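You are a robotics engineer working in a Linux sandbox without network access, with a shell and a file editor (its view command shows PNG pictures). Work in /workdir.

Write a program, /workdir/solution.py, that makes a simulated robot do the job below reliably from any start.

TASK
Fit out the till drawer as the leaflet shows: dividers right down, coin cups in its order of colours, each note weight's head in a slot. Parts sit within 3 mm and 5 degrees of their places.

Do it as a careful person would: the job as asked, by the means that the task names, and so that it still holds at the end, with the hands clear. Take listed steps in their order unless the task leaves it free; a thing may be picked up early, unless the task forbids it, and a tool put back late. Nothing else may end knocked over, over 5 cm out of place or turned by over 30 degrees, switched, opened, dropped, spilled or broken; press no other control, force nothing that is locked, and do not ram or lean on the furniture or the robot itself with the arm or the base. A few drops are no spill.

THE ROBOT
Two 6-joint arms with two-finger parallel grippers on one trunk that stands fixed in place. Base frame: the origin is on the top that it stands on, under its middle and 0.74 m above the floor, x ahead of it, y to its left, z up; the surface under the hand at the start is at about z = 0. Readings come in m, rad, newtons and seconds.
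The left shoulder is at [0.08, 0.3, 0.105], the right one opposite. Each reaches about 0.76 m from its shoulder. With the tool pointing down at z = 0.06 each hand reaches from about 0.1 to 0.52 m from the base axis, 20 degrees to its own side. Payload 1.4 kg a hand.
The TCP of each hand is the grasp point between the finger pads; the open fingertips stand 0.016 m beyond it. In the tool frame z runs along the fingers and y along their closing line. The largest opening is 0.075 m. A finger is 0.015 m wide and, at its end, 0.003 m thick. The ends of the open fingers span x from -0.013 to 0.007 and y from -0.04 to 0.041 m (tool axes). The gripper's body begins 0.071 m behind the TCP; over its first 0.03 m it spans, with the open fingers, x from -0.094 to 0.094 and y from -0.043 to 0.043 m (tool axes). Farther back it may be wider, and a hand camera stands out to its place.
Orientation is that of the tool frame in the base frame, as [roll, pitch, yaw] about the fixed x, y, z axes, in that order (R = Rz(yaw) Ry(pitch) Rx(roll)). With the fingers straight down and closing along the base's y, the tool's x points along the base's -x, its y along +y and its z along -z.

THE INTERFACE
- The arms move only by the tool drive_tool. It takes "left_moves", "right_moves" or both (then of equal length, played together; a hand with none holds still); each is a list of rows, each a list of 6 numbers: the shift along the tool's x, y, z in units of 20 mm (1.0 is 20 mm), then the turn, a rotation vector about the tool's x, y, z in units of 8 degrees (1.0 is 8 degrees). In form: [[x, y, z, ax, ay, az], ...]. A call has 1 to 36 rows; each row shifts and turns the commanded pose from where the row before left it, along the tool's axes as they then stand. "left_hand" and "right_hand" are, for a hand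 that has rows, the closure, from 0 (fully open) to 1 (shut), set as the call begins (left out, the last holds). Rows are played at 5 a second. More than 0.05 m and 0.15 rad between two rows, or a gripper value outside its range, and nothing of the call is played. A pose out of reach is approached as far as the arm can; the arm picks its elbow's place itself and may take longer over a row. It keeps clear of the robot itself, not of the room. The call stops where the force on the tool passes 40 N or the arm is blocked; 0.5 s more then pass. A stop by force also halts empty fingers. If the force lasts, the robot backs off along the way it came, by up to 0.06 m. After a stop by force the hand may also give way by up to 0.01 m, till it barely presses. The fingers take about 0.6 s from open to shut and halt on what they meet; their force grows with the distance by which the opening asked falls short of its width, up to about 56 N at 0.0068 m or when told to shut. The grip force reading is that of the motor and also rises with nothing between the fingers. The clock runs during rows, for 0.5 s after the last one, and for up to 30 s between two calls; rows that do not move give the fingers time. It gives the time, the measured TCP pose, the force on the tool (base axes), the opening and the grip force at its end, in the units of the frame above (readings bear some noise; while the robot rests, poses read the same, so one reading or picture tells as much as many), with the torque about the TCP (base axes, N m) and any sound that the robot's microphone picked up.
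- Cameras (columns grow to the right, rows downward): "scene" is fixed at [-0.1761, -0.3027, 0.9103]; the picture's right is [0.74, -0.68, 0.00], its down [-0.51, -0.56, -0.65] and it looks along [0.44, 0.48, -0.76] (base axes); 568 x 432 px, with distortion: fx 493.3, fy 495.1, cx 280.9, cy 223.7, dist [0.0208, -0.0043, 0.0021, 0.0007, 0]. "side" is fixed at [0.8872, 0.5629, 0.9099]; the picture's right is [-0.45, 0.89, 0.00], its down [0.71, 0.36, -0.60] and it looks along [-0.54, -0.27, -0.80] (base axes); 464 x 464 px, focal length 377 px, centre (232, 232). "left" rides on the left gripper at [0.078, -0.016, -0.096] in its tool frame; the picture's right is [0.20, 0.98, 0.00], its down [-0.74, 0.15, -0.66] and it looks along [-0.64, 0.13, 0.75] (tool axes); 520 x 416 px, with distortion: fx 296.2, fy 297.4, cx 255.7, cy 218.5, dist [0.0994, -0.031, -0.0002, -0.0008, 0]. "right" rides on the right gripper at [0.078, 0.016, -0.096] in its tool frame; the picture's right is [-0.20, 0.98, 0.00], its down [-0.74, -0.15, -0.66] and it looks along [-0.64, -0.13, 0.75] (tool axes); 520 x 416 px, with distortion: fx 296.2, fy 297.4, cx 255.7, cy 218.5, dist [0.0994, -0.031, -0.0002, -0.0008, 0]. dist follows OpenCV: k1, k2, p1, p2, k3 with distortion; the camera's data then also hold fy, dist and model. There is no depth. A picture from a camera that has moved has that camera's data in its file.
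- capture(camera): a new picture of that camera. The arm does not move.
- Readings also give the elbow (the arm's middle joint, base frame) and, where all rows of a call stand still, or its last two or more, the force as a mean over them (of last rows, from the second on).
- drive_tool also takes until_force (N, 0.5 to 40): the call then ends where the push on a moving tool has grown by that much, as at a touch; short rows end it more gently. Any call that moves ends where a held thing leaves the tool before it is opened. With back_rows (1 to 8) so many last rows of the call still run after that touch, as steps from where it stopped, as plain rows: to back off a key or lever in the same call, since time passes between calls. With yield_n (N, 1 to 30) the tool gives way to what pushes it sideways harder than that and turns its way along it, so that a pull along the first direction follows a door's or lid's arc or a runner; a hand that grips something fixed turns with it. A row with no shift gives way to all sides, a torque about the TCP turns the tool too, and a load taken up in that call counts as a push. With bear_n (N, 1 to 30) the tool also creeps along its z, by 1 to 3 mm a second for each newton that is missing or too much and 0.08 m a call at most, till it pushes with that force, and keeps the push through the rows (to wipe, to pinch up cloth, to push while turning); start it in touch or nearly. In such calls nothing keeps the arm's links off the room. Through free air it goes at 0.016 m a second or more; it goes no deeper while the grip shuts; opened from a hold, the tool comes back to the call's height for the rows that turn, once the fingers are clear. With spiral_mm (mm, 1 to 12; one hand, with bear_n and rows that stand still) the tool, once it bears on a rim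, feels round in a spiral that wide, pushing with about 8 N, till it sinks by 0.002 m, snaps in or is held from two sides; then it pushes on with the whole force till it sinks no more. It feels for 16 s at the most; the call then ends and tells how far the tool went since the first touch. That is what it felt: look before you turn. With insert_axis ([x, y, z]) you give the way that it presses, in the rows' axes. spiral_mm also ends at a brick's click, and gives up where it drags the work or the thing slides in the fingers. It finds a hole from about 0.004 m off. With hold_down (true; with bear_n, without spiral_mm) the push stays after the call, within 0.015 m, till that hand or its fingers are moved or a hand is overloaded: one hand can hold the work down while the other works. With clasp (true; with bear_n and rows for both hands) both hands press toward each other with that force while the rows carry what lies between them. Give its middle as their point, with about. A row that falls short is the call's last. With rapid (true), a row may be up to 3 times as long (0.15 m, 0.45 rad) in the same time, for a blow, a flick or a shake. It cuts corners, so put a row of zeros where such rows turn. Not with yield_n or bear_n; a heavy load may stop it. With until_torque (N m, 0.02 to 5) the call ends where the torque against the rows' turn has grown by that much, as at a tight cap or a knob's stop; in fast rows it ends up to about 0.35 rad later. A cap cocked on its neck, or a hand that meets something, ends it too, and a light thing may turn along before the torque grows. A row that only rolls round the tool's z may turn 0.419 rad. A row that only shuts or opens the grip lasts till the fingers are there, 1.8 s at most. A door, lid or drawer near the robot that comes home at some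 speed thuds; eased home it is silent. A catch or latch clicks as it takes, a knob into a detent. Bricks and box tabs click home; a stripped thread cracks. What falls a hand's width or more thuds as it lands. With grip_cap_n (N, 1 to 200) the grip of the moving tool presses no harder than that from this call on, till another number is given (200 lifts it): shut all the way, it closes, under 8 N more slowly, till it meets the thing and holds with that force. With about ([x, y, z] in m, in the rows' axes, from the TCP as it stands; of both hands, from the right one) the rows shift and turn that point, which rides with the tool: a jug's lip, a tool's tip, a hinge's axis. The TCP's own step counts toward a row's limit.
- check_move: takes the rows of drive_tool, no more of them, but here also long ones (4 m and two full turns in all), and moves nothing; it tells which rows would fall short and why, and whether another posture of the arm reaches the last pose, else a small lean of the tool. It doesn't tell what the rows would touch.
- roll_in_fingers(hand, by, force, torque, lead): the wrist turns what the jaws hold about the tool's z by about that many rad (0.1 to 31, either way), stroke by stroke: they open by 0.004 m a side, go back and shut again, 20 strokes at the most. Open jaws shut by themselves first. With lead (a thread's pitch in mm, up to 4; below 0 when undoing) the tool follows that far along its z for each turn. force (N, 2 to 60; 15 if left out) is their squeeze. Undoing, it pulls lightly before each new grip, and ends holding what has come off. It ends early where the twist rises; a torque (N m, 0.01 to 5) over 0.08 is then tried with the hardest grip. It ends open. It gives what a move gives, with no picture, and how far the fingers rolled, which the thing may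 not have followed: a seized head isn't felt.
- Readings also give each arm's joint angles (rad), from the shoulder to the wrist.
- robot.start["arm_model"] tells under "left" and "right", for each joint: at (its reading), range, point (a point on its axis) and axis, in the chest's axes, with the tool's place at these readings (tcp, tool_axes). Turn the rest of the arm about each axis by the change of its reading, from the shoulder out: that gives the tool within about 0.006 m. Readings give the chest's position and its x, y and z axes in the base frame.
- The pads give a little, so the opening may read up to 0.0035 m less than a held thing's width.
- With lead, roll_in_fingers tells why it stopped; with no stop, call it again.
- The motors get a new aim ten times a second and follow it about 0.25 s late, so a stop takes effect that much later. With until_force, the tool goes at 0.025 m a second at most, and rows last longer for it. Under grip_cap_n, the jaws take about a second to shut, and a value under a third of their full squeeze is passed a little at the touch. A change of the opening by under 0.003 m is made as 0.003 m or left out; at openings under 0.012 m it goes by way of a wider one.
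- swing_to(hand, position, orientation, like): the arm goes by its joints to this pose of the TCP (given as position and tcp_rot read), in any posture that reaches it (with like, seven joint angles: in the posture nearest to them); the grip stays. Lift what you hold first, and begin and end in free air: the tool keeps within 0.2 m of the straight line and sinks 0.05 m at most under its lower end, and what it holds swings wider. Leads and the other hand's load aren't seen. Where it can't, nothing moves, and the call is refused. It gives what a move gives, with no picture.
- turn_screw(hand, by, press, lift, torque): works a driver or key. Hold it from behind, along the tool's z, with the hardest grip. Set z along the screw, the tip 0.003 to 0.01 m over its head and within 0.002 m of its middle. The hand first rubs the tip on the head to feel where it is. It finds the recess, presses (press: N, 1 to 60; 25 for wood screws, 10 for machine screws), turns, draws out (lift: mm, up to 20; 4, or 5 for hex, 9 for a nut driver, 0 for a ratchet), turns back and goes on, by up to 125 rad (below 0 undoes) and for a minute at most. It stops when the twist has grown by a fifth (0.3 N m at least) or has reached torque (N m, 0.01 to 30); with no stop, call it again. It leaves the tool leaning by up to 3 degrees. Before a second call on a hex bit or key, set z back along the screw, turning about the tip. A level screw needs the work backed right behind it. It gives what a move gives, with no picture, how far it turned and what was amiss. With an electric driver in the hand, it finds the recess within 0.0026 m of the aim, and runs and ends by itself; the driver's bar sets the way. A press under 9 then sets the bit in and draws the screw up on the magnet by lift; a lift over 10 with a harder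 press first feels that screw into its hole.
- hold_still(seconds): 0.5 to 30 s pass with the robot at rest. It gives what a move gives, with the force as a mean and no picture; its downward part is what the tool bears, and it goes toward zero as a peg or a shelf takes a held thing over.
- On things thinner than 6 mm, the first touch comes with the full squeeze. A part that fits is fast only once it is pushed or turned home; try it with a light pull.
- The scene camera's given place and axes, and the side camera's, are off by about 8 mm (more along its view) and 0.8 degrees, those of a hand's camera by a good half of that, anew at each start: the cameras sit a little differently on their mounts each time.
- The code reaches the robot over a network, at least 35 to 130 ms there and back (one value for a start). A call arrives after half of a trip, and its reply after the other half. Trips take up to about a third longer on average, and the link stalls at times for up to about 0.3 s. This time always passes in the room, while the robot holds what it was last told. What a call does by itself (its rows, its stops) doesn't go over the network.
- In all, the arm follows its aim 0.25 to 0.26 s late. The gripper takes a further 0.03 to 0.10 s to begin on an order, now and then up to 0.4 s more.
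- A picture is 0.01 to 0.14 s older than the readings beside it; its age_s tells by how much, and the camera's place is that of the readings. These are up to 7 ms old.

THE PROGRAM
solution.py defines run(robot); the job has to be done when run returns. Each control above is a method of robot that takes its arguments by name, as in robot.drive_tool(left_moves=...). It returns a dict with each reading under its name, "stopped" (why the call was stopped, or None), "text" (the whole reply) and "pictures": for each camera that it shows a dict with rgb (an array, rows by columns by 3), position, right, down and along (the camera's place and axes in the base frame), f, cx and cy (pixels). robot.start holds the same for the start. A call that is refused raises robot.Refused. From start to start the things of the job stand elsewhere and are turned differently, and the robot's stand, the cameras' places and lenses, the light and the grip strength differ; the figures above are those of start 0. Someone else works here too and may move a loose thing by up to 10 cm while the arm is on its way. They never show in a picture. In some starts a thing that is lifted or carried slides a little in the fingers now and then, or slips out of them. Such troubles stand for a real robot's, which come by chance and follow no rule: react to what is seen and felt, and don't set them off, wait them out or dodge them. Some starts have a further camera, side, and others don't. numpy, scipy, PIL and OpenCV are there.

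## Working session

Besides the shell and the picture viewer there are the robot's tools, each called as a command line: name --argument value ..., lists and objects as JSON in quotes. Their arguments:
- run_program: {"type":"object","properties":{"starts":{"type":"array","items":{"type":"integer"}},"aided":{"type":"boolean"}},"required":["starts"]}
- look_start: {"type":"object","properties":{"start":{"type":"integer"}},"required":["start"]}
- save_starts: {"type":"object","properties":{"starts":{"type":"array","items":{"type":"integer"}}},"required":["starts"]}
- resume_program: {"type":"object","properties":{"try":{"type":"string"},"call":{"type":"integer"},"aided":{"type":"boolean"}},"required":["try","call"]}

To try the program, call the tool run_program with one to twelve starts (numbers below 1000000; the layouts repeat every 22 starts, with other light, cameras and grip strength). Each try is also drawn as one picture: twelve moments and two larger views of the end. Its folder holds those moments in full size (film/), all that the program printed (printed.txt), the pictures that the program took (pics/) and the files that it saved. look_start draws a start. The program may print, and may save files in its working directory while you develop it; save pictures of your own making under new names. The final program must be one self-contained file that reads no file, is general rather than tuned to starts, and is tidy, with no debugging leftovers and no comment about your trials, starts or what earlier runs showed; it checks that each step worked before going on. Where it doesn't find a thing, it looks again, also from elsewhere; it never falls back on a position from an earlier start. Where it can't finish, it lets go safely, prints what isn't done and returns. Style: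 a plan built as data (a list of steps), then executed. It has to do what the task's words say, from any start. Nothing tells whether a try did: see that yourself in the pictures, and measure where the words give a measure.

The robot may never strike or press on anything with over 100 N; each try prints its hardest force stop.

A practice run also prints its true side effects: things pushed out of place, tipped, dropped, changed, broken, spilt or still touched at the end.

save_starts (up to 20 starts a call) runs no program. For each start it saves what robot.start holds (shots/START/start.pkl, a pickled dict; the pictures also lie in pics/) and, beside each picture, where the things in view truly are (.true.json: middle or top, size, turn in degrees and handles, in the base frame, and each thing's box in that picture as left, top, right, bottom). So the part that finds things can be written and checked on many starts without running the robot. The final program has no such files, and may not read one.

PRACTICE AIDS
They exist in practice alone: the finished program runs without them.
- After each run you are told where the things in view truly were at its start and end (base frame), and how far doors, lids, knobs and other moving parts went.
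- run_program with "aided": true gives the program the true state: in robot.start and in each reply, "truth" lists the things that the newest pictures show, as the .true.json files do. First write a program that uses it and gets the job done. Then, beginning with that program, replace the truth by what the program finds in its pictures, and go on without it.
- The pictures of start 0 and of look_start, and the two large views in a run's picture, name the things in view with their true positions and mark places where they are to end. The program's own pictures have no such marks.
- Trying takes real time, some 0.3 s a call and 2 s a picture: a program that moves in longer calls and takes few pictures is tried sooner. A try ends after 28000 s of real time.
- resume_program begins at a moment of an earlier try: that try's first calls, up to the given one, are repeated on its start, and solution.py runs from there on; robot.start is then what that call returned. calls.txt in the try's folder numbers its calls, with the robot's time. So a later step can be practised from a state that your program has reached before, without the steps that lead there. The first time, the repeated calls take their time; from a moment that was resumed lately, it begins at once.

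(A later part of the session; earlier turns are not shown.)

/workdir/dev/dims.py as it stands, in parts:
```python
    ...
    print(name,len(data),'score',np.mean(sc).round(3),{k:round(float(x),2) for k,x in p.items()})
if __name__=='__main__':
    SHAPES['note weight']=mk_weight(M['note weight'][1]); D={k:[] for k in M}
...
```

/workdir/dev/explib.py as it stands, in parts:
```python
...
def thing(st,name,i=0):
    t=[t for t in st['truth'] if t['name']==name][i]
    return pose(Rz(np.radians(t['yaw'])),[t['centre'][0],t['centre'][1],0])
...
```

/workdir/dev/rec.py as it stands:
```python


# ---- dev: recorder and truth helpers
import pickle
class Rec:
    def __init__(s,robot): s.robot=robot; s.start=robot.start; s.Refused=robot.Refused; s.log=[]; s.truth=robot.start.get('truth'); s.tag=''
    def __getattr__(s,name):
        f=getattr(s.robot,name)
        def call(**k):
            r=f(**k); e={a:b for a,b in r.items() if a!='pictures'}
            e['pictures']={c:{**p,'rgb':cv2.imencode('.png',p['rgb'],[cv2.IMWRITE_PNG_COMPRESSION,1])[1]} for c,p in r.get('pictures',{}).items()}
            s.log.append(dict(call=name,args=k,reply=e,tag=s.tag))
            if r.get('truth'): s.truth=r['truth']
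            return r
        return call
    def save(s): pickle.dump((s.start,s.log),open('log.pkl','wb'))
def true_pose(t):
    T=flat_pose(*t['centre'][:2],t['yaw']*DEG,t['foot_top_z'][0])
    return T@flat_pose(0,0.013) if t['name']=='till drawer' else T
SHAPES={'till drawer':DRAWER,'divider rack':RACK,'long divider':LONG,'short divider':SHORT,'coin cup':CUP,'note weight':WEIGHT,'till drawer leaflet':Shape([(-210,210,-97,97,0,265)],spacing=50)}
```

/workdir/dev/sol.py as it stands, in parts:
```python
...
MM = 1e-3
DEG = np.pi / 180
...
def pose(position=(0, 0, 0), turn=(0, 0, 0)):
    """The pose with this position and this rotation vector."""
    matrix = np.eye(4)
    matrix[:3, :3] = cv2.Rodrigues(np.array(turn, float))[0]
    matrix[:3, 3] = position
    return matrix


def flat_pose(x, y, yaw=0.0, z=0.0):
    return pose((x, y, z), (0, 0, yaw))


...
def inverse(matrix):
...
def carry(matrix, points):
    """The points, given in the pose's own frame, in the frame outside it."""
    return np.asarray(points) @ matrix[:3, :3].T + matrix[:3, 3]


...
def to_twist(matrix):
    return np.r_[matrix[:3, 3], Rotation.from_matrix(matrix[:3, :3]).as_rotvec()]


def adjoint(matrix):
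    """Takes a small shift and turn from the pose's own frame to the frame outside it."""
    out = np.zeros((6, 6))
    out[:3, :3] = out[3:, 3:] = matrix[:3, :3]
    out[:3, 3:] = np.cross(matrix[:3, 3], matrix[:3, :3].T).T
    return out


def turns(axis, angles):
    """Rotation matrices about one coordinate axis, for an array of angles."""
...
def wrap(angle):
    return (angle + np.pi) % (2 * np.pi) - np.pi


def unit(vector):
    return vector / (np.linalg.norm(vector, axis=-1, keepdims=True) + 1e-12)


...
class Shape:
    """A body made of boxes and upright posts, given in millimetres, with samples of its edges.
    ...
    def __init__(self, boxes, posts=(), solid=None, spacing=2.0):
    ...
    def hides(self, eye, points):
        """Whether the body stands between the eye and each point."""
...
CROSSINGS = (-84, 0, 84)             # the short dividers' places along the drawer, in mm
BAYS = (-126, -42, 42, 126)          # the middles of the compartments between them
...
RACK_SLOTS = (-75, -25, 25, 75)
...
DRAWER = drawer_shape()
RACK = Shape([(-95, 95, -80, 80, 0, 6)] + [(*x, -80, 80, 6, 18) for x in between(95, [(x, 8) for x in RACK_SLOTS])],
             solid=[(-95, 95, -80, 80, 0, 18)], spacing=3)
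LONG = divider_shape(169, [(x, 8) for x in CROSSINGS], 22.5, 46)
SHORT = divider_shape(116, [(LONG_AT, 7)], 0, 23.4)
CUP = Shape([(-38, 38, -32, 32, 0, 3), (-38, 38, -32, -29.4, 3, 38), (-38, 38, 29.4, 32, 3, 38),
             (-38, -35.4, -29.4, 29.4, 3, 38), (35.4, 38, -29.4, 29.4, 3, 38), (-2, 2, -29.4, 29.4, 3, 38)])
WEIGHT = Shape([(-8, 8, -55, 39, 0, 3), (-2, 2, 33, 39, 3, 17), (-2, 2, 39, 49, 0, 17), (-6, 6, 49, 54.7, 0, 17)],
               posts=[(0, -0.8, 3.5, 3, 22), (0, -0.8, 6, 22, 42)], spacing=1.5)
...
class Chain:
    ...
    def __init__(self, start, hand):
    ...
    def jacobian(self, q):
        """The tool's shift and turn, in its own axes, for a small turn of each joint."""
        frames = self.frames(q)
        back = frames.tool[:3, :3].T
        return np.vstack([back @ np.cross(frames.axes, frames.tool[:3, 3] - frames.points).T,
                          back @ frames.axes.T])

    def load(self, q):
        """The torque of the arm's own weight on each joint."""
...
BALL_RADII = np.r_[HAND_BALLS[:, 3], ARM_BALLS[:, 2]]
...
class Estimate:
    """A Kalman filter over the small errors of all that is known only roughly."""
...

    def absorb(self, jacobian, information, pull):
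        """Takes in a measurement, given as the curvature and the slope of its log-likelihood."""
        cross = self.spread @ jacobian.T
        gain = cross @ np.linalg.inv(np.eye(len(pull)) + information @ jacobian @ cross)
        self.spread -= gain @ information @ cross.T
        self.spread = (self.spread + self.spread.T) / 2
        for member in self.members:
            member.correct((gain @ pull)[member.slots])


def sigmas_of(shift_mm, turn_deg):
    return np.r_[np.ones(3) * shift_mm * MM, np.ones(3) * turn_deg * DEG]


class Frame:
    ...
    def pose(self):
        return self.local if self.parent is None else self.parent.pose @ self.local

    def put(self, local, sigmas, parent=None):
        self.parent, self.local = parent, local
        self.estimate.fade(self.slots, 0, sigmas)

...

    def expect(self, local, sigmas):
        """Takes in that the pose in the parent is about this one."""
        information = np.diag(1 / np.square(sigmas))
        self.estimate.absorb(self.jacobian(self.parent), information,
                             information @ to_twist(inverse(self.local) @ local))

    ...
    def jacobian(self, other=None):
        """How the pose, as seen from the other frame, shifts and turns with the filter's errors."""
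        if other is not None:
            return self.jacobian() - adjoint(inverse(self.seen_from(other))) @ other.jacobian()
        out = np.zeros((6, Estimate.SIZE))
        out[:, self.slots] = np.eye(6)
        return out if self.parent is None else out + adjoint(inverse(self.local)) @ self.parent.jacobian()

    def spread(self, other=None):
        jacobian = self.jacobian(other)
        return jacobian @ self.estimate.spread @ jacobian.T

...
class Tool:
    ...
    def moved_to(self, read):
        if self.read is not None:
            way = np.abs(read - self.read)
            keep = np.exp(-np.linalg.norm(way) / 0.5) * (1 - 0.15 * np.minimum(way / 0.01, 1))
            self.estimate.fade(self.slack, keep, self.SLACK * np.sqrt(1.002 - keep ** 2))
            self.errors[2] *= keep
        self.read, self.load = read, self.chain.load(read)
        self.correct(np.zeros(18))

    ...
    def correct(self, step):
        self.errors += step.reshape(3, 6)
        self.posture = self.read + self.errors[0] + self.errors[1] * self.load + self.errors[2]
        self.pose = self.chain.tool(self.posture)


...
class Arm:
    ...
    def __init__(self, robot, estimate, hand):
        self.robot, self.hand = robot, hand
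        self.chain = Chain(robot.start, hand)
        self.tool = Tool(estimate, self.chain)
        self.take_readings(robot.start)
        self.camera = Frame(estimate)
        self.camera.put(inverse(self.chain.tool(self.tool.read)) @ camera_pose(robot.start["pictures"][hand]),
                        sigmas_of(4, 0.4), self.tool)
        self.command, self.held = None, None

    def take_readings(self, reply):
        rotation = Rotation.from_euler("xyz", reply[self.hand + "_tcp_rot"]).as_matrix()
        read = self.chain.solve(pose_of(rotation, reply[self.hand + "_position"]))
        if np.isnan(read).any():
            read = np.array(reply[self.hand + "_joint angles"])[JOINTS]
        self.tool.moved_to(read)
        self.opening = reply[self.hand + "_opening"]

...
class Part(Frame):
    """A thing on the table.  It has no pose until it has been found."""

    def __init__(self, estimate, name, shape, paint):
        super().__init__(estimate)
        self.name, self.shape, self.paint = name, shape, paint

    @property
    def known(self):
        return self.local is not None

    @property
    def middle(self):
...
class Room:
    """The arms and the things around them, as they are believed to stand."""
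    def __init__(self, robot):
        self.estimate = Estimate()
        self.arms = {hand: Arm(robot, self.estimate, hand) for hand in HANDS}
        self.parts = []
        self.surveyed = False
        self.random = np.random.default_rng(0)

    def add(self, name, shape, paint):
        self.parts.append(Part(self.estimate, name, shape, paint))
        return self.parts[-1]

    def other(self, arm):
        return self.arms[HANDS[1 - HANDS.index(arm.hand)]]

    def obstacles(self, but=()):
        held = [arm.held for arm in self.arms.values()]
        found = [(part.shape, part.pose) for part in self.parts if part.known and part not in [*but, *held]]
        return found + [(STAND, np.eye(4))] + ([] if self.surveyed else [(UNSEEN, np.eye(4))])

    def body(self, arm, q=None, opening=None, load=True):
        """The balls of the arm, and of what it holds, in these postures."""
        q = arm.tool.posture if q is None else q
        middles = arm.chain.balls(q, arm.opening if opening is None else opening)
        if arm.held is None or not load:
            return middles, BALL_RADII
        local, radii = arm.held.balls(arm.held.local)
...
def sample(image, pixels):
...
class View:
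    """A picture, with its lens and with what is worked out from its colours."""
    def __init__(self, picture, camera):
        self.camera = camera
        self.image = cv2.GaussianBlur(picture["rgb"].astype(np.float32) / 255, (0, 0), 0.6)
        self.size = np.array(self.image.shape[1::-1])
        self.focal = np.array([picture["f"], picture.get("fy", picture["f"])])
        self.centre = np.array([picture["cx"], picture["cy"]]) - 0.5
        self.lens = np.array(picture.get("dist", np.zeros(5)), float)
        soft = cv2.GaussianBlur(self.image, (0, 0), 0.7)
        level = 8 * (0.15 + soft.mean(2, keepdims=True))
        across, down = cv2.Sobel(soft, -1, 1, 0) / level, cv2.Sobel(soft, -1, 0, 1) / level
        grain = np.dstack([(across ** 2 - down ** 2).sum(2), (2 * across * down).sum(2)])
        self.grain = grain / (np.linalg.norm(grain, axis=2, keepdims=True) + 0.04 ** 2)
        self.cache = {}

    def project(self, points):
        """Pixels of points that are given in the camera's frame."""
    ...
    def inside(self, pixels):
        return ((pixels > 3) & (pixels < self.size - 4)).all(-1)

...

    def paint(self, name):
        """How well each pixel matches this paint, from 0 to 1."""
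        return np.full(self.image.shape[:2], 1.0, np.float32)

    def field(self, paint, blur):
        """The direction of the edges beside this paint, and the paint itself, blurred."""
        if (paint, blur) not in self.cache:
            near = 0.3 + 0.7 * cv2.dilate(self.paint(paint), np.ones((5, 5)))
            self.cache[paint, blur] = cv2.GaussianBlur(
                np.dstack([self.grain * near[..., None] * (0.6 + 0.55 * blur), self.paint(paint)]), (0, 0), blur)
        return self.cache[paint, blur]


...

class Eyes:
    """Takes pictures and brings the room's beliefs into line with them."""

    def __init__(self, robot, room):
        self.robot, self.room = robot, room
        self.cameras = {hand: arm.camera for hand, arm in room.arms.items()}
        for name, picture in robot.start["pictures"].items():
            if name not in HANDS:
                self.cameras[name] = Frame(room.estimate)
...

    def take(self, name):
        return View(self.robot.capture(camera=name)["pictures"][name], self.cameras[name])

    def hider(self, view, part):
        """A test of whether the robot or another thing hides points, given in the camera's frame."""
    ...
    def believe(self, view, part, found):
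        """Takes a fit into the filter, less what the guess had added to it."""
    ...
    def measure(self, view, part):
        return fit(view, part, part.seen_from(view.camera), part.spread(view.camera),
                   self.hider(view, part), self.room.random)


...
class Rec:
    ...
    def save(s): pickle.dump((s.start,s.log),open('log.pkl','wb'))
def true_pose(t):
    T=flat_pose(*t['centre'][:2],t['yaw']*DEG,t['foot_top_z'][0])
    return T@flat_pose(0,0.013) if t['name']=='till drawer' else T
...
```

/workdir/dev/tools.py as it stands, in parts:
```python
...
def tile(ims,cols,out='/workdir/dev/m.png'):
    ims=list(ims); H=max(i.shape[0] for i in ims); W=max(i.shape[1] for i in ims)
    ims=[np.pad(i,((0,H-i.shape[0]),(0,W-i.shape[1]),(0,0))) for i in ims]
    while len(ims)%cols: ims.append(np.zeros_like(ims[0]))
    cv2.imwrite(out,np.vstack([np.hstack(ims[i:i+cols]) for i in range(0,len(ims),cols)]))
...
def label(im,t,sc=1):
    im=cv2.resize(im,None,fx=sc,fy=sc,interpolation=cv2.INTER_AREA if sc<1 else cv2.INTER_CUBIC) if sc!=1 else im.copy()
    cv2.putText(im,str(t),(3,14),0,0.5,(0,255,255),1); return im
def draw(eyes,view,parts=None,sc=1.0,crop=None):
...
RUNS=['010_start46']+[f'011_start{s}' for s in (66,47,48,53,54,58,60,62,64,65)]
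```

View /workdir/dev/m.png

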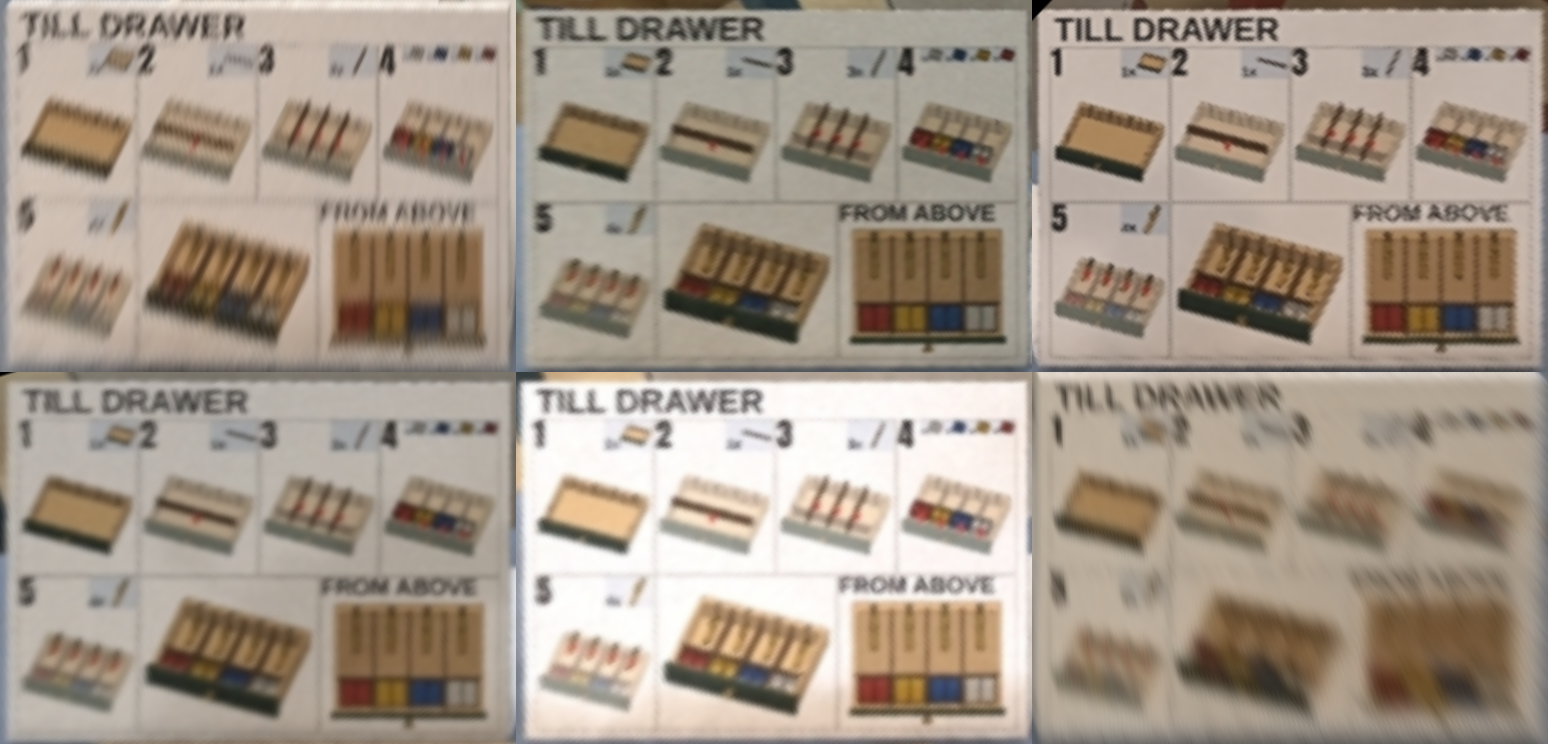

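```bash
cd /workdir; cat >> src/b_parts.py <<'E'
LEAFLET = Shape([(-210, 210, 0, 1, 0, 298), (64, 188, -0.5, 0, 26, 114)],          # the sheet and its plan view
                solid=[(-212, 212, -4, 4, -12, 302), (-212, 212, 0, 175, -12, 200)], spacing=4)
LEAFLET_LEAN = pose((0, 0, 10 * MM), (-30 * DEG, 0, 0))
PLAN_CUPS = [(x * MM, 0, 40 * MM) for x in (81.7, 111.7, 141.7, 171.7)]            # where the plan shows the cups

# Colours against the table's: a line through (log red/green, log blue/green), its width, and the log brightness.
Paint = namedtuple("Paint", "line width levels")
PAINTS = {
    "table": Paint([(-0.02, 0.03), (0.02, -0.03)], 0.04, (-1.2, 0.6)),
    "wood": Paint([(0.17, -0.28), (0.42, -0.57)], 0.065, (-1.0, 1.2)),
    "green": Paint([(-0.14, -0.22), (0.0, -0.24)], 0.07, (-1.6, 0.4)),
    "walnut": Paint([(0.24, -0.26), (0.43, -0.55)], 0.07, (-2.0, -0.1)),
    "birch": Paint([(0.16, -0.28), (0.24, -0.36)], 0.05, (-0.6, 0.9)),
    "brass": Paint([(0.06, -0.12), (0.12, -0.42), (0.27, -0.65), (0.38, -1.0)], 0.09, (-1.4, 1.5)),
    "red": Paint([(0.5, -0.12), (1.6, -0.45)], 0.14, (-2.6, 0.5)),
    "yellow": Paint([(0.25, -0.6), (0.33, -1.1), (0.45, -1.9)], 0.1, (-2.0, 0.5)),
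    "blue": Paint([(-0.14, 0.24), (-0.6, 0.55)], 0.07, (-2.2, 0.1)),
    "white": Paint([(0.08, -0.1), (0.15, -0.2)], 0.045, (-1.0, 1.2)),
}
CUP_COLOURS = ("red", "yellow", "blue", "white")
E
python - <<'E'
p='src/g_vision.py'; s=open(p).read()
s=s.replace('''        self.cache = {}

''','''        logs = np.log(self.image + 0.03)
        self.tints = np.dstack([logs[..., 0] - logs[..., 1], logs[..., 2] - logs[..., 1], logs.mean(2)])
        self.cache = {}

''',1)
a=s.index("    def paint(self, name):"); b=s.index("    def field(self")
s=s[:a]+'''    def paint(self, names):
        """How well each pixel matches one of these paints, from 0 to 1.  The tints must be balanced."""
        if names not in self.cache:
            matches = []
            for paint in (PAINTS[name] for name in names.split()):
                hue, level, line = self.tints[..., :2], self.tints[..., 2], np.array(paint.line, np.float32)
                width = paint.width + 0.006 / (self.image.mean(2) + 0.03)
                outside = np.maximum(np.maximum(paint.levels[0] - level, level - paint.levels[1]), 0) / 0.25
                for start, way in zip(line, np.diff(line, axis=0)):
                    off = hue - start - np.clip((hue - start) @ way / (way @ way), 0, 1)[..., None] * way
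                    matches.append(1 / (1 + ((off[..., 0] ** 2 + off[..., 1] ** 2) / width ** 2 + outside ** 2) ** 2))
            if "brass" in names:
                matches.append(np.clip((self.image[..., :2].min(2) - 0.9) * 20, 0, 1))
            self.cache[names] = np.max(matches, 0).astype(np.float32)
        return self.cache[names]

'''+s[b:]
s+='''

# ---------------------------------------------------------------- searching a picture for a thing

Template = namedtuple("Template", "points ways marks")


def template(members, random):
    """What is seen from most sides of a group of (shape, pose, paint): edges, and spots of each paint."""
    eyes = np.vstack([[0, 0, 2], turns(2, np.arange(8) * np.pi / 4) @ [1, 0, 1.6]])

    def exposed(points):
        hidden = [np.any([shape.hides(carry(inverse(at), eye), carry(inverse(at), points))
                          for shape, at, _ in members], 0) for eye in eyes]
        return random.permutation(np.flatnonzero(np.sum(hidden, 0) <= 3))

    edges = [(shape.edges(carry(inverse(at), eyes[0])), at) for shape, at, _ in members]
    points = np.vstack([carry(at, some.points) for some, at in edges])
    ways = np.vstack([some.ways @ at[:3, :3].T for some, at in edges])
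    chosen, marks = exposed(points)[:130], {}
    for shape, at, paint in members:
        paints = paint.split()
        for name, boxes in zip(paints, np.split(shape.boxes, range(1, len(paints)))):
            sizes = np.diff(boxes)[..., 0]
            areas = (sizes.prod(1, keepdims=True) / sizes).ravel()
            box, axis = np.divmod(random.choice(len(areas), 300, p=areas / areas.sum()), 3)
            shares = random.uniform(0.1, 0.9, (300, 3))
            shares[np.arange(300), axis] = random.integers(0, 2, 300)
            marks.setdefault(name, []).extend(carry(at, boxes[box, :, 0] + shares * sizes[box]))
    marks = {name: np.array(spots)[exposed(np.array(spots))[:40]] for name, spots in marks.items()}
    return Template(points[chosen], ways[chosen], marks)


def propose(view, pattern, unexplained, random, count=6):
    """The likeliest places (x, y, yaw) of a template on the table."""
    camera = view.camera.pose
    paint = " ".join(pattern.marks)
    spots = np.vstack(list(pattern.marks.values()))
    rows, columns = np.nonzero(cv2.erode(view.paint(paint) * unexplained, np.ones((2, 2))) > 0.5)
    flat = cv2.undistortPoints((np.c_[columns, rows] - view.centre)[:, None] / view.focal, np.eye(3), view.lens) \\
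        if len(rows) > 30 else np.zeros((0, 1, 2))
    rays = np.c_[flat[:, 0], np.ones(len(flat))] @ camera[:3, :3].T
    ground = camera[:3, 3] + rays * ((spots[:, 2].mean() - camera[2, 3]) / np.minimum(rays[:, 2], -1e-3))[:, None]
    on_table = (ground[:, 0] > -0.1) & (ground[:, 0] < 0.85) & (np.abs(ground[:, 1]) < 0.85)
    if on_table.sum() < 30:
        return []
    rays, ground = rays[on_table], ground[on_table]
    crowd = np.unique(np.floor(ground[:, :2] / 0.015), axis=0, return_inverse=True)[1].ravel()
    chances = 1 / np.sqrt(np.bincount(crowd)[crowd])
    draws = 5000
    rays = rays[random.choice(len(rays), draws, p=chances / chances.sum())]
    yaws = random.uniform(-np.pi, np.pi, draws)
    spot = (turns(2, yaws) @ spots[random.integers(0, len(spots), draws), :, None])[..., 0]
    places = np.c_[(camera[:3, 3] + rays * ((spot[:, 2] - camera[2, 3]) / rays[:, 2])[:, None] - spot)[:, :2], yaws]
    size = np.linalg.norm(pattern.points[:, :2], axis=1).mean()
    pixel = np.median(np.linalg.norm(ground - camera[:3, 3], axis=1)) / view.focal[0]

    def scores(places, blur):
        turned = (camera[:3, :3].T @ turns(2, places[:, 2])).swapaxes(1, 2).astype(np.float32)
        origins = carry(inverse(camera), np.c_[places[:, :2], np.zeros(len(places))])[:, None].astype(np.float32)
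        seen, ways = pattern.points @ turned + origins, pattern.ways @ turned
        ways = unit(ways[..., :2] * seen[..., 2:] - seen[..., :2] * ways[..., 2:])
        grain = sample(view.field(paint, blur), view.project(seen))
        total = (grain[..., 0] * (ways[..., 1] ** 2 - ways[..., 0] ** 2) - grain[..., 1] * 2 * ways[..., 0] * ways[..., 1]).mean(1)
        return total + 0.4 * np.mean([sample(view.field(name, blur), view.project(points @ turned + origins))[..., 2].mean(1)
                                      for name, points in pattern.marks.items()], 0)

    def distinct(places, values, most):
        kept = []
        for place in places[np.argsort(-values)[:800]]:
            if len(kept) < most and all(np.hypot(*(place - other)[:2]) > 0.3 * size
                                        or abs(wrap(place[2] - other[2])) > 0.5 for other in kept):
                kept.append(place)
        return np.array(kept)

    blur = 2.0 ** np.clip(np.round(np.log2(size / pixel / 12)), 1, 3)
    places, step = distinct(places, scores(places, blur), 4 * count), 0.15 * size
    while step > 0.6 * pixel:
        blur = max(min(blur, 2.0 ** np.round(np.log2(0.6 * step / pixel))), 2.0 if size > 0.08 else 1.0)
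        tried = places[:, None] + random.normal(0, step, (len(places), 40, 3)) * [1, 1, 1 / size] * (np.arange(40) > 0)[:, None]
        values = scores(tried.reshape(-1, 3), blur).reshape(len(places), -1)
        places, step = tried[np.arange(len(places)), values.argmax(1)], 0.65 * step
    values = scores(places, blur)
    return distinct(places[values > 0.25], values[values > 0.25], count)
'''
open(p,'w').write(s)

p='src/d_estimate.py'; s=open(p).read()
s=s.replace("        self.errors += step.reshape(3, 6)\n","        self.errors = self.errors + step.reshape(3, 6)\n")
s=s.replace("            self.errors[2] *= keep\n","            self.errors = self.errors * [np.ones(6), np.ones(6), keep]\n")
s=s.replace('''    def absorb(self, jacobian''','''    def save(self):
        return self.spread.copy(), [dict(vars(member)) for member in self.members]

    def restore(self, saved):
        self.spread = saved[0].copy()
        for member, state in zip(self.members, saved[1]):
            vars(member).update(state)

    def absorb(self, jacobian''')
open(p,'w').write(s)

p='src/f_room.py'; s=open(p).read()
s=s.replace('''        return self.local is not None

''','''        return self.local is not None and (not isinstance(self.parent, Part) or self.parent.known)

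''',1)
s=s.replace('''    def __init__(self, estimate, name, shape, paint):
        super().__init__(estimate)
        self.name, self.shape, self.paint = name, shape, paint
''','''    def __init__(self, estimate, name, shape, paint, rest=np.eye(4)):
        super().__init__(estimate)
        self.name, self.shape, self.paint, self.rest = name, shape, paint, rest
''')
s=s.replace('''        self.parts = []
        self.surveyed = False
        self.random = np.random.default_rng(0)

    def add(self, name, shape, paint):
        self.parts.append(Part(self.estimate, name, shape, paint))
        return self.parts[-1]
''','''        self.random = np.random.default_rng(0)
        self.parts = []
        self.drawer = self.add("drawer", DRAWER, "green wood")
        self.rack = self.add("rack", RACK, "birch")
        self.leaflet = self.add("leaflet", LEAFLET, "white wood", LEAFLET_LEAN)
        self.dividers = [self.add("long divider", LONG, "walnut")] + [
            self.add("short divider", SHORT, "walnut") for _ in CROSSINGS]
        self.cups = {colour: self.add(colour + " cup", CUP, colour) for colour in CUP_COLOURS}
        self.weights = [self.add("note weight", WEIGHT, "brass") for _ in BAYS]
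        for divider, x in zip(self.dividers, RACK_SLOTS):
            divider.put(flat_pose(x * MM, 0, np.pi / 2, 6 * MM), sigmas_of([3, 0.6, 0.3], [1.5, 0.2, 0.4]), self.rack)
        self.surveyed = False

    def add(self, *description):
        self.parts.append(Part(self.estimate, *description))
        return self.parts[-1]

    def family(self, part):
        return [part] + [other for other in self.parts if other.parent is part]
''')
open(p,'w').write(s)

p='src/h_eyes.py'; s=open(p).read()
s=s.replace('''    def take(self, name):
        return View(self.robot.capture(camera=name)["pictures"][name], self.cameras[name])
''','''        self.table_tints = {name: [] for name in self.cameras}

    def take(self, name):
        return self.develop(name, self.robot.capture(camera=name)["pictures"][name])

    def develop(self, name, picture):
        """Makes a view of a picture, balancing its colours on the table, the bluest large thing in sight."""
        view = View(picture, self.cameras[name])
        points = carry(inverse(view.camera.pose), self.room.random.uniform([0.05, -0.45, 0], [0.55, 0.45, 0], (800, 3)))
        points = points[view.inside(view.project(points)) & (points[:, 2] > 0.05)]
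        self.table_tints[name] += list(sample(view.tints, view.project(points[~self.hider(view, None)(points)])))
        tints = np.array(self.table_tints[name] or [TABLE_TINT])
        blueness = tints[:, 1] - tints[:, 0]
        view.tints -= np.median(tints[np.abs(blueness - np.percentile(blueness, 80, method="nearest")) < 0.06], 0)
        return view
''')
s=s.replace('''class Eyes:''','''TABLE_TINT = (-0.07, 0.1, -0.65)
GOOD_FIT = 0.4


class Eyes:''')
s+='''
    def track(self, view):
        """Measures every known thing that shows well enough.  Gives the fits."""
        fits = {}
        for part in sorted((part for part in self.room.parts if part.known), key=lambda part: part.parent is not None):
            fits[part] = found = self.measure(view, part)
            if found.score > GOOD_FIT and found.length > 70 and found.share > 0.3:
                self.believe(view, part, found)
        return fits

    def try_place(self, view, part, at):
        """Puts a thing, with what it carries, about here and fits it to the view.  Tells how well it fits."""
        part.put(flat_pose(*at), sigmas_of([300, 300, 0.3], [0.1, 0.1, 4 if part.shape.radius > 0.1 else 8]))
        reach = np.linalg.norm(part.pose[:3, 3] - view.camera.pose[:3, 3])
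        self.room.estimate.absorb(part.jacobian(view.camera)[:2], np.eye(2) / (0.015 * reach) ** 2, np.zeros(2))
        part.shift(part.rest)
        fits = []
        for member in self.room.family(part):
            fits.append(self.measure(view, member))
            if fits[-1].length > 70 and fits[-1].score > 0.25:
                self.believe(view, member, fits[-1])
        lengths = np.array([found.length for found in fits]) + 1e-9
        score, share = np.average([(found.score, found.share) for found in fits], 0, lengths)
        return score, share, lengths.sum()

    def unexplained(self, view):
        """Marks the pixels that show neither the robot nor a known thing."""
        mask = np.ones(view.image.shape[:2], np.float32)
        back = inverse(view.camera.pose)
        for part in self.room.parts:
            if part.known:
                for box in part.shape.boxes:
                    corners = carry(back @ part.pose, list(itertools.product(*box)))
                    if corners[:, 2].min() > 0.02:
                        cv2.fillConvexPoly(mask, cv2.convexHull(view.project(corners).round().astype(np.int32)), 0)
        for arm in self.room.arms.values():
            for middle, radius in zip(carry(back, self.room.body(arm, load=False)[0]), BALL_RADII):
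                if middle[2] > 1.5 * radius and np.abs(middle[:2]).max() < 1.2 * middle[2]:
                    cv2.circle(mask, view.project(middle).round().astype(int), int(view.focal[0] * radius / middle[2]), 0, -1)
        return cv2.erode(mask, np.ones((5, 5)))

    def candidates(self, view, part):
        estimate, random = self.room.estimate, self.room.random
        members = [(other.shape, part.rest if other is part else other.local, other.paint) for other in self.room.family(part)]
        before, out = estimate.save(), []
        for place in propose(view, template(members, random), self.unexplained(view), random):
            out.append((*self.try_place(view, part, place), estimate.save(), part.pose))
            estimate.restore(before)
        return out
'''
open(p,'w').write(s)
p='src/d_estimate.py'; s=open(p).read()
s=s.replace('''    def expect(self''','''    def shift(self, by):
        """Moves by an exactly known pose, given in its own frame."""
        change = np.eye(Estimate.SIZE)
        change[self.slots, self.slots] = adjoint(inverse(by))
        self.estimate.spread = change @ self.estimate.spread @ change.T
        self.local = self.local @ by

    def expect(self''')
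open(p,'w').write(s)
E
cat >> dev/rec.py <<'E'
def truth_for(room,things):
    """true poses for each part (lists of alternatives)"""
    out={}
    for p in room.parts:
        nm={'drawer':'till drawer','rack':'divider rack','leaflet':'till drawer leaflet'}.get(p.name,'coin cup' if 'cup' in p.name else p.name)
        out[p]=[true_pose(t)@(flat_pose(0,-0.097)@LEAFLET_LEAN if p.name=='leaflet' else np.eye(4)) for t in things if t['name']==nm]
    return out
def off_by(p,T,Ts):
    best=None
    for U in Ts:
        for F in [U]+([U@flat_pose(0,0,np.pi)] if 'cup' in p.name or 'long' in p.name else []):
            d=to_twist(inverse(F)@T); d=np.r_[d[:3]*1e3,d[3:]/DEG]
            if best is None or np.abs(d[:3]).sum()+np.abs(d[3:]).sum()*0.2<np.abs(best[:3]).sum()+np.abs(best[3:]).sum()*0.2: best=d
    return best
E
./build.sh dev/rec.py; cat > dev/det.py <<'E'
from tools import *
from sol import *
class St: pass
def replay(run,rows):
    st,log=load(run); R=St(); R.start=st; room=Room(R); eyes=Eyes(R,room); TT=truth_for(room,st['all'])
    for i,e in enumerate(log[:36]):
        r=e['reply']
        if e['call']!='capture':
            for a in room.arms.values(): a.take_readings(r)
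        for c,pic in r['pictures'].items():
            v=eyes.develop(c,pic)
            for p in [room.drawer,room.rack,room.leaflet,*room.cups.values(),room.weights[0]]:
                t=time.time()
                for score,share,length,_,T in eyes.candidates(v,p):
                    d=off_by(p,T,TT[p]); near=np.hypot(*d[:2])<45
                    rows.append((run[-2:],i,c,p.name,score,share,length,'good' if near and abs(d[5])<12 else 'flip' if near and abs(d[5])>165 else 'near' if near else 'bad',T))
if __name__=='__main__':
    rows=[]
    for run in RUNS[int(sys.argv[1])::2]: t=time.time(); replay(run,rows); print(run,time.time()-t)
    pickle.dump(rows,open(f'det{sys.argv[1]}.pkl','wb'))
E
cd dev; export OMP_NUM_THREADS=1 OPENBLAS_NUM_THREADS=1; (python det.py 0 & python det.py 1; wait)
```

```text
011_start66 55.92952227592468
011_start48 60.16028118133545
011_start54 61.211933612823486
011_start60 59.45251488685608
011_start64 62.21581840515137
010_start46 59.8776912689209
011_start47 58.438512325286865
011_start53 60.73631262779236
011_start58 60.727893590927124
011_start62 64.71748042106628
011_start65 56.85423445701599
```

```bash
cd /workdir/dev; cat > detr.py <<'E'
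from tools import *
rows=sum((pickle.load(open(f'det{i}.pkl','rb')) for i in (0,1)),[])
names=sorted({r[3] for r in rows})
for n in names:
    R=[r for r in rows if r[3]==n]; print('==',n)
    for k in ('good','flip','near','bad'):
        S=[r for r in R if r[7]==k and r[5]>0.5 and r[6]>100]
        if S: print(f'  {k:5}',len(S),np.percentile([r[4] for r in S],[0,5,25,50,95,100]).round(2),[(r[0],r[1],round(float(r[4]),2),round(float(r[5]),2),int(r[6])) for r in sorted(S,key=lambda r:-r[4])[:3]] if k!='good' else '')
    print('  hand views per run:',[len({r[1] for r in R if r[0]==u and r[2] in('left','right') and r[7]=='good' and r[4]>0.45 and r[5]>0.5}) for u in sorted({r[0] for r in rows})],'fixed',[len({r[1] for r in R if r[0]==u and r[2] not in('left','right') and r[7]=='good' and r[4]>0.45 and r[5]>0.5}) for u in sorted({r[0] for r in rows})])
E
python detr.py
```

```text
== blue cup
  good  221 [0.19 0.33 0.43 0.68 0.84 0.89] 
  near  32 [0.1  0.25 0.31 0.38 0.58 0.6 ] [('62', 21, 0.6, 0.6, 363), ('62', 21, 0.59, 0.61, 384), ('60', 5, 0.58, 0.65, 546)]
  bad   128 [0.06 0.09 0.16 0.24 0.72 0.75] [('47', 33, 0.75, 1.0, 252), ('62', 33, 0.73, 1.0, 219), ('62', 33, 0.73, 1.0, 210)]
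  hand views per run: [1, 6, 4, 3, 3, 3, 3, 3, 4, 3, 3] fixed [2, 0, 1, 1, 1, 1, 1, 0, 1, 0, 1]
== drawer
  good  70 [0.34 0.57 0.74 0.76 0.83 0.89] 
  flip  54 [0.2  0.25 0.41 0.49 0.57 0.57] [('60', 32, 0.57, 1.0, 1734), ('60', 32, 0.57, 1.0, 1734), ('64', 33, 0.57, 1.0, 1500)]
  near  2 [0.07 0.08 0.09 0.12 0.16 0.16] [('60', 33, 0.16, 0.91, 1518), ('48', 9, 0.07, 0.77, 2328)]
  bad   421 [0.02 0.06 0.1  0.16 0.46 0.71] [('46', 21, 0.71, 0.56, 1860), ('46', 21, 0.64, 0.7, 2013), ('47', 7, 0.63, 0.7, 1998)]
  hand views per run: [4, 3, 3, 3, 3, 2, 3, 3, 3, 3, 3] fixed [2, 2, 2, 1, 2, 2, 2, 1, 2, 2, 2]
== leaflet
  good  34 [0.58 0.62 0.72 0.77 0.83 0.83] 
  near  10 [0.14 0.17 0.27 0.39 0.49 0.55] [('48', 7, 0.55, 0.54, 663), ('46', 33, 0.43, 1.0, 663), ('54', 33, 0.4, 1.0, 480)]
  bad   271 [0.01 0.06 0.17 0.29 0.6  0.76] [('62', 33, 0.76, 0.86, 642), ('62', 33, 0.75, 1.0, 780), ('62', 33, 0.75, 0.96, 720)]
  hand views per run: [2, 1, 2, 0, 1, 0, 2, 1, 0, 1, 1] fixed [2, 2, 2, 2, 2, 2, 2, 1, 2, 2, 2]
== note weight
  good  114 [0.45 0.52 0.57 0.6  0.68 0.73] 
  flip  88 [0.34 0.41 0.46 0.49 0.59 0.66] [('46', 33, 0.66, 1.0, 165), ('66', 19, 0.6, 0.56, 165), ('46', 33, 0.6, 1.0, 141)]
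  near  2 [0.3  0.31 0.36 0.42 0.54 0.55] [('62', 5, 0.55, 0.67, 216), ('46', 35, 0.3, 1.0, 174)]
  bad   720 [0.13 0.22 0.31 0.38 0.55 0.68] [('46', 15, 0.68, 0.6, 318), ('54', 31, 0.66, 0.72, 393), ('53', 19, 0.65, 0.94, 273)]
  hand views per run: [4, 4, 3, 6, 5, 5, 3, 5, 5, 3, 5] fixed [1, 2, 1, 0, 1, 2, 1, 0, 0, 1, 1]
== rack
  good  77 [0.28 0.4  0.57 0.64 0.84 0.88] 
  flip  77 [0.34 0.43 0.49 0.59 0.76 0.78] [('58', 13, 0.78, 0.57, 2631), ('58', 13, 0.77, 0.57, 2703), ('66', 13, 0.77, 0.65, 2481)]
  bad   644 [0.03 0.07 0.11 0.15 0.47 0.76] [('54', 33, 0.76, 0.71, 1605), ('54', 33, 0.75, 0.73, 1773), ('54', 33, 0.75, 0.74, 1797)]
  hand views per run: [2, 2, 1, 1, 2, 1, 2, 2, 1, 2, 1] fixed [2, 1, 1, 1, 1, 2, 2, 2, 1, 2, 2]
== red cup
  good  209 [0.14 0.39 0.59 0.7  0.87 0.89] 
  near  44 [0.22 0.27 0.34 0.4  0.56 0.62] [('46', 29, 0.62, 0.75, 660), ('47', 21, 0.57, 0.74, 462), ('47', 21, 0.56, 0.75, 465)]
  bad   222 [0.06 0.09 0.11 0.17 0.73 0.77] [('46', 33, 0.77, 1.0, 237), ('46', 33, 0.76, 1.0, 237), ('46', 33, 0.76, 1.0, 240)]
  hand views per run: [3, 3, 4, 3, 3, 2, 3, 2, 4, 3, 3] fixed [1, 0, 2, 1, 1, 2, 1, 1, 1, 2, 2]
== white cup
  good  159 [0.17 0.39 0.56 0.71 0.84 0.86] 
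  near  32 [0.29 0.31 0.36 0.41 0.59 0.59] [('46', 25, 0.59, 0.52, 339), ('53', 35, 0.59, 1.0, 336), ('58', 33, 0.59, 1.0, 264)]
  bad   712 [0.   0.1  0.18 0.23 0.41 0.58] [('53', 35, 0.58, 1.0, 408), ('47', 33, 0.57, 1.0, 273), ('53', 33, 0.53, 0.6, 108)]
  hand views per run: [3, 3, 4, 3, 3, 3, 4, 3, 4, 3, 4] fixed [2, 1, 2, 1, 2, 2, 1, 1, 2, 1, 2]
== yellow cup
  good  199 [0.14 0.33 0.44 0.61 0.84 0.91] 
  near  46 [0.17 0.2  0.37 0.42 0.5  0.56] [('47', 21, 0.56, 0.69, 576), ('62', 5, 0.53, 0.53, 471), ('60', 5, 0.51, 0.91, 573)]
  bad   447 [0.05 0.09 0.12 0.15 0.59 0.75] [('48', 33, 0.75, 1.0, 246), ('48', 33, 0.74, 1.0, 249), ('48', 33, 0.74, 1.0, 246)]
  hand views per run: [3, 2, 3, 2, 3, 1, 3, 1, 4, 3, 3] fixed [1, 1, 1, 1, 1, 1, 2, 1, 2, 2, 2]
```

```bash
cd /workdir/dev; cat > detv.py <<'E'
from tools import *
from sol import *
class St: pass
rows=sum((pickle.load(open(f'det{i}.pkl','rb')) for i in (0,1)),[])
sel=[];seen=set()
for r in sorted(rows,key=lambda r:-r[4]):
    if r[7] in('bad',) and r[5]>0.5 and r[6]>100 and (r[0],r[1],r[3]) not in seen and sum(s[3]==r[3] for s in sel)<(4 if 'weight' in r[3] else 2) and r[3] not in('red cup','yellow cup'): seen.add((r[0],r[1],r[3])); sel.append(r)
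ims=[]
for r in sel[:15]:
    st,log=load('01?_start'+r[0]); R=St(); R.start=st; room=Room(R); eyes=Eyes(R,room)
    for a in room.arms.values(): a.take_readings(log[r[1]]['reply'])
    v=eyes.develop(r[2],log[r[1]]['reply']['pictures'][r[2]]); p=[p for p in room.parts if p.name==r[3]][0]; p.put(r[8],sigmas_of(1,1))
    ims.append(label(draw(eyes,v)[:416,:520],f'{r[0]} {r[1]} {r[3]} {r[4]:.2f} {r[5]:.2f}',0.7)); print(r[:7],r[8][:3,3],off_by(p,r[8],truth_for(room,st['all'])[p]).round())
tile(ims,5)
E
python detv.py
```

```text
Traceback (most recent call last):
  File "/workdir/dev/detv.py", line 11, in <module>
    for a in room.arms.values(): a.take_readings(log[r[1]]['reply'])
                                 ~~~~~~~~~~~~~~~^^^^^^^^^^^^^^^^^^^^
  File "/workdir/dev/sol.py", line 551, in take_readings
    rotation = Rotation.from_euler("xyz", reply[self.hand + "_tcp_rot"]).as_matrix()
                                          ~~~~~^^^^^^^^^^^^^^^^^^^^^^^^
KeyError: 'left_tcp_rot'
```

View /workdir/dev/m.png

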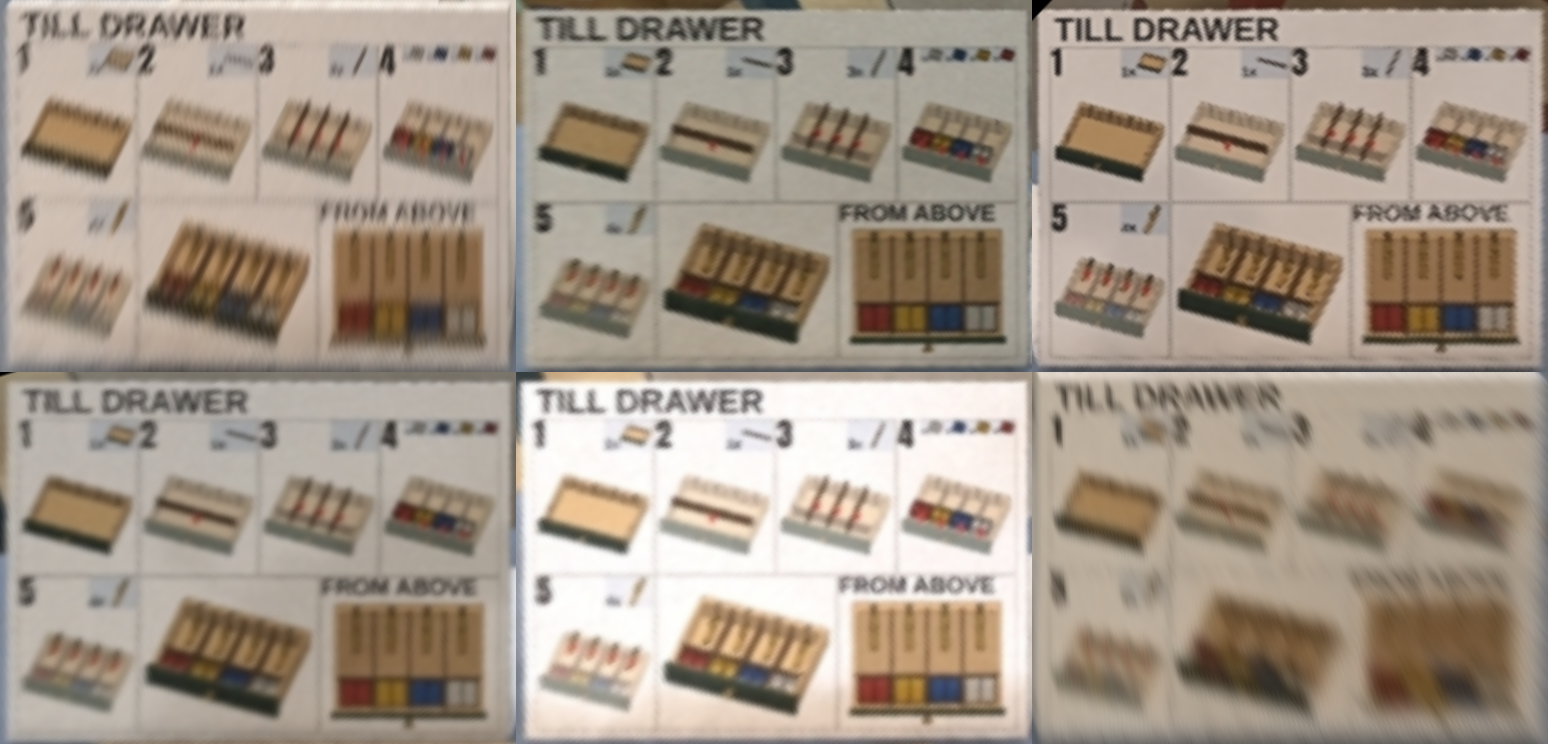

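```bash
cd /workdir/dev; sed -i "s/a.take_readings(log\[r\[1\]\]\['reply'\])/a.take_readings([e for e in log[:r[1]] if e['call']!='capture'][-1]['reply'])/" detv.py; python detv.py
```

```text
('62', 33, 'side', 'leaflet', np.float64(0.7589948140618652), np.float64(0.8629032258064516), np.float64(642.000000001)) [0.748 0.095 0.01 ] [120. 226. 131.   0.  -3.   4.]
('54', 33, 'side', 'rack', np.float64(0.7555559304283738), np.float64(0.7136820754319949), np.float64(1605.000000005)) [0.323 0.628 0.   ] [-17.  52.   0.  -0.  -0.  -1.]
('47', 33, 'side', 'blue cup', np.float64(0.7497573331435771), np.float64(1.0), np.float64(252.000000001)) [ 0.199 -0.38   0.   ] [ 9. 54.  0. -0.  0.  1.]
('62', 33, 'side', 'blue cup', np.float64(0.7317613133675056), np.float64(1.0), np.float64(219.000000001)) [ 0.251 -0.29   0.   ] [ 51. -26.   0.   0.   0.   1.]
('46', 21, 'right', 'drawer', np.float64(0.7138998937360578), np.float64(0.5575539568345323), np.float64(1860.000000001)) [ 0.305 -0.05  -0.   ] [-91. -21.  -0.   0.   0.   3.]
('47', 33, 'side', 'leaflet', np.float64(0.7129277356814326), np.float64(0.5358649789029536), np.float64(381.000000001)) [0.161 0.267 0.01 ] [ -30. -308. -178.    0.  -45.   78.]
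('46', 15, 'left', 'note weight', np.float64(0.6762170127514902), np.float64(0.5988700564971752), np.float64(318.000000001)) [ 0.306  0.534 -0.   ] [-956.  -73.   -0.    0.    0.   -0.]
('54', 31, 'right', 'note weight', np.float64(0.6602043286819849), np.float64(0.7237569060773481), np.float64(393.000000001)) [ 0.241 -0.572 -0.   ] [-525.  221.   -0.   -0.   -0. -165.]
('60', 13, 'left', 'rack', np.float64(0.659786492141027), np.float64(0.5632175660131218), np.float64(1953.000000005)) [ 0.324  0.521 -0.   ] [ 64.  15.  -0.   0.  -0. 178.]
('53', 19, 'right', 'note weight', np.float64(0.6478502559879428), np.float64(0.9381443298969072), np.float64(273.000000001)) [ 0.422 -0.093  0.   ] [-46.  -4.   0.   0.  -0.   5.]
('48', 27, 'right', 'note weight', np.float64(0.6422853813368254), np.float64(0.7265625), np.float64(279.000000001)) [ 0.266 -0.454 -0.   ] [ 385. -178.   -0.    0.    0. -162.]
('47', 7, 'left', 'drawer', np.float64(0.6284334442871339), np.float64(0.6995798319327731), np.float64(1998.000000001)) [ 0.338  0.222 -0.   ] [-81.   0.  -0.   0.   0.  -2.]
('53', 35, 'left', 'white cup', np.float64(0.5834131181656893), np.float64(1.0), np.float64(408.000000001)) [ 0.264 -0.213 -0.   ] [-47.  -5.  -0.   0.  -0.   4.]
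('47', 33, 'side', 'white cup', np.float64(0.5734589101720016), np.float64(1.0), np.float64(273.000000001)) [ 0.321 -0.161 -0.   ] [45.  1. -0.  0.  0.  5.]
```

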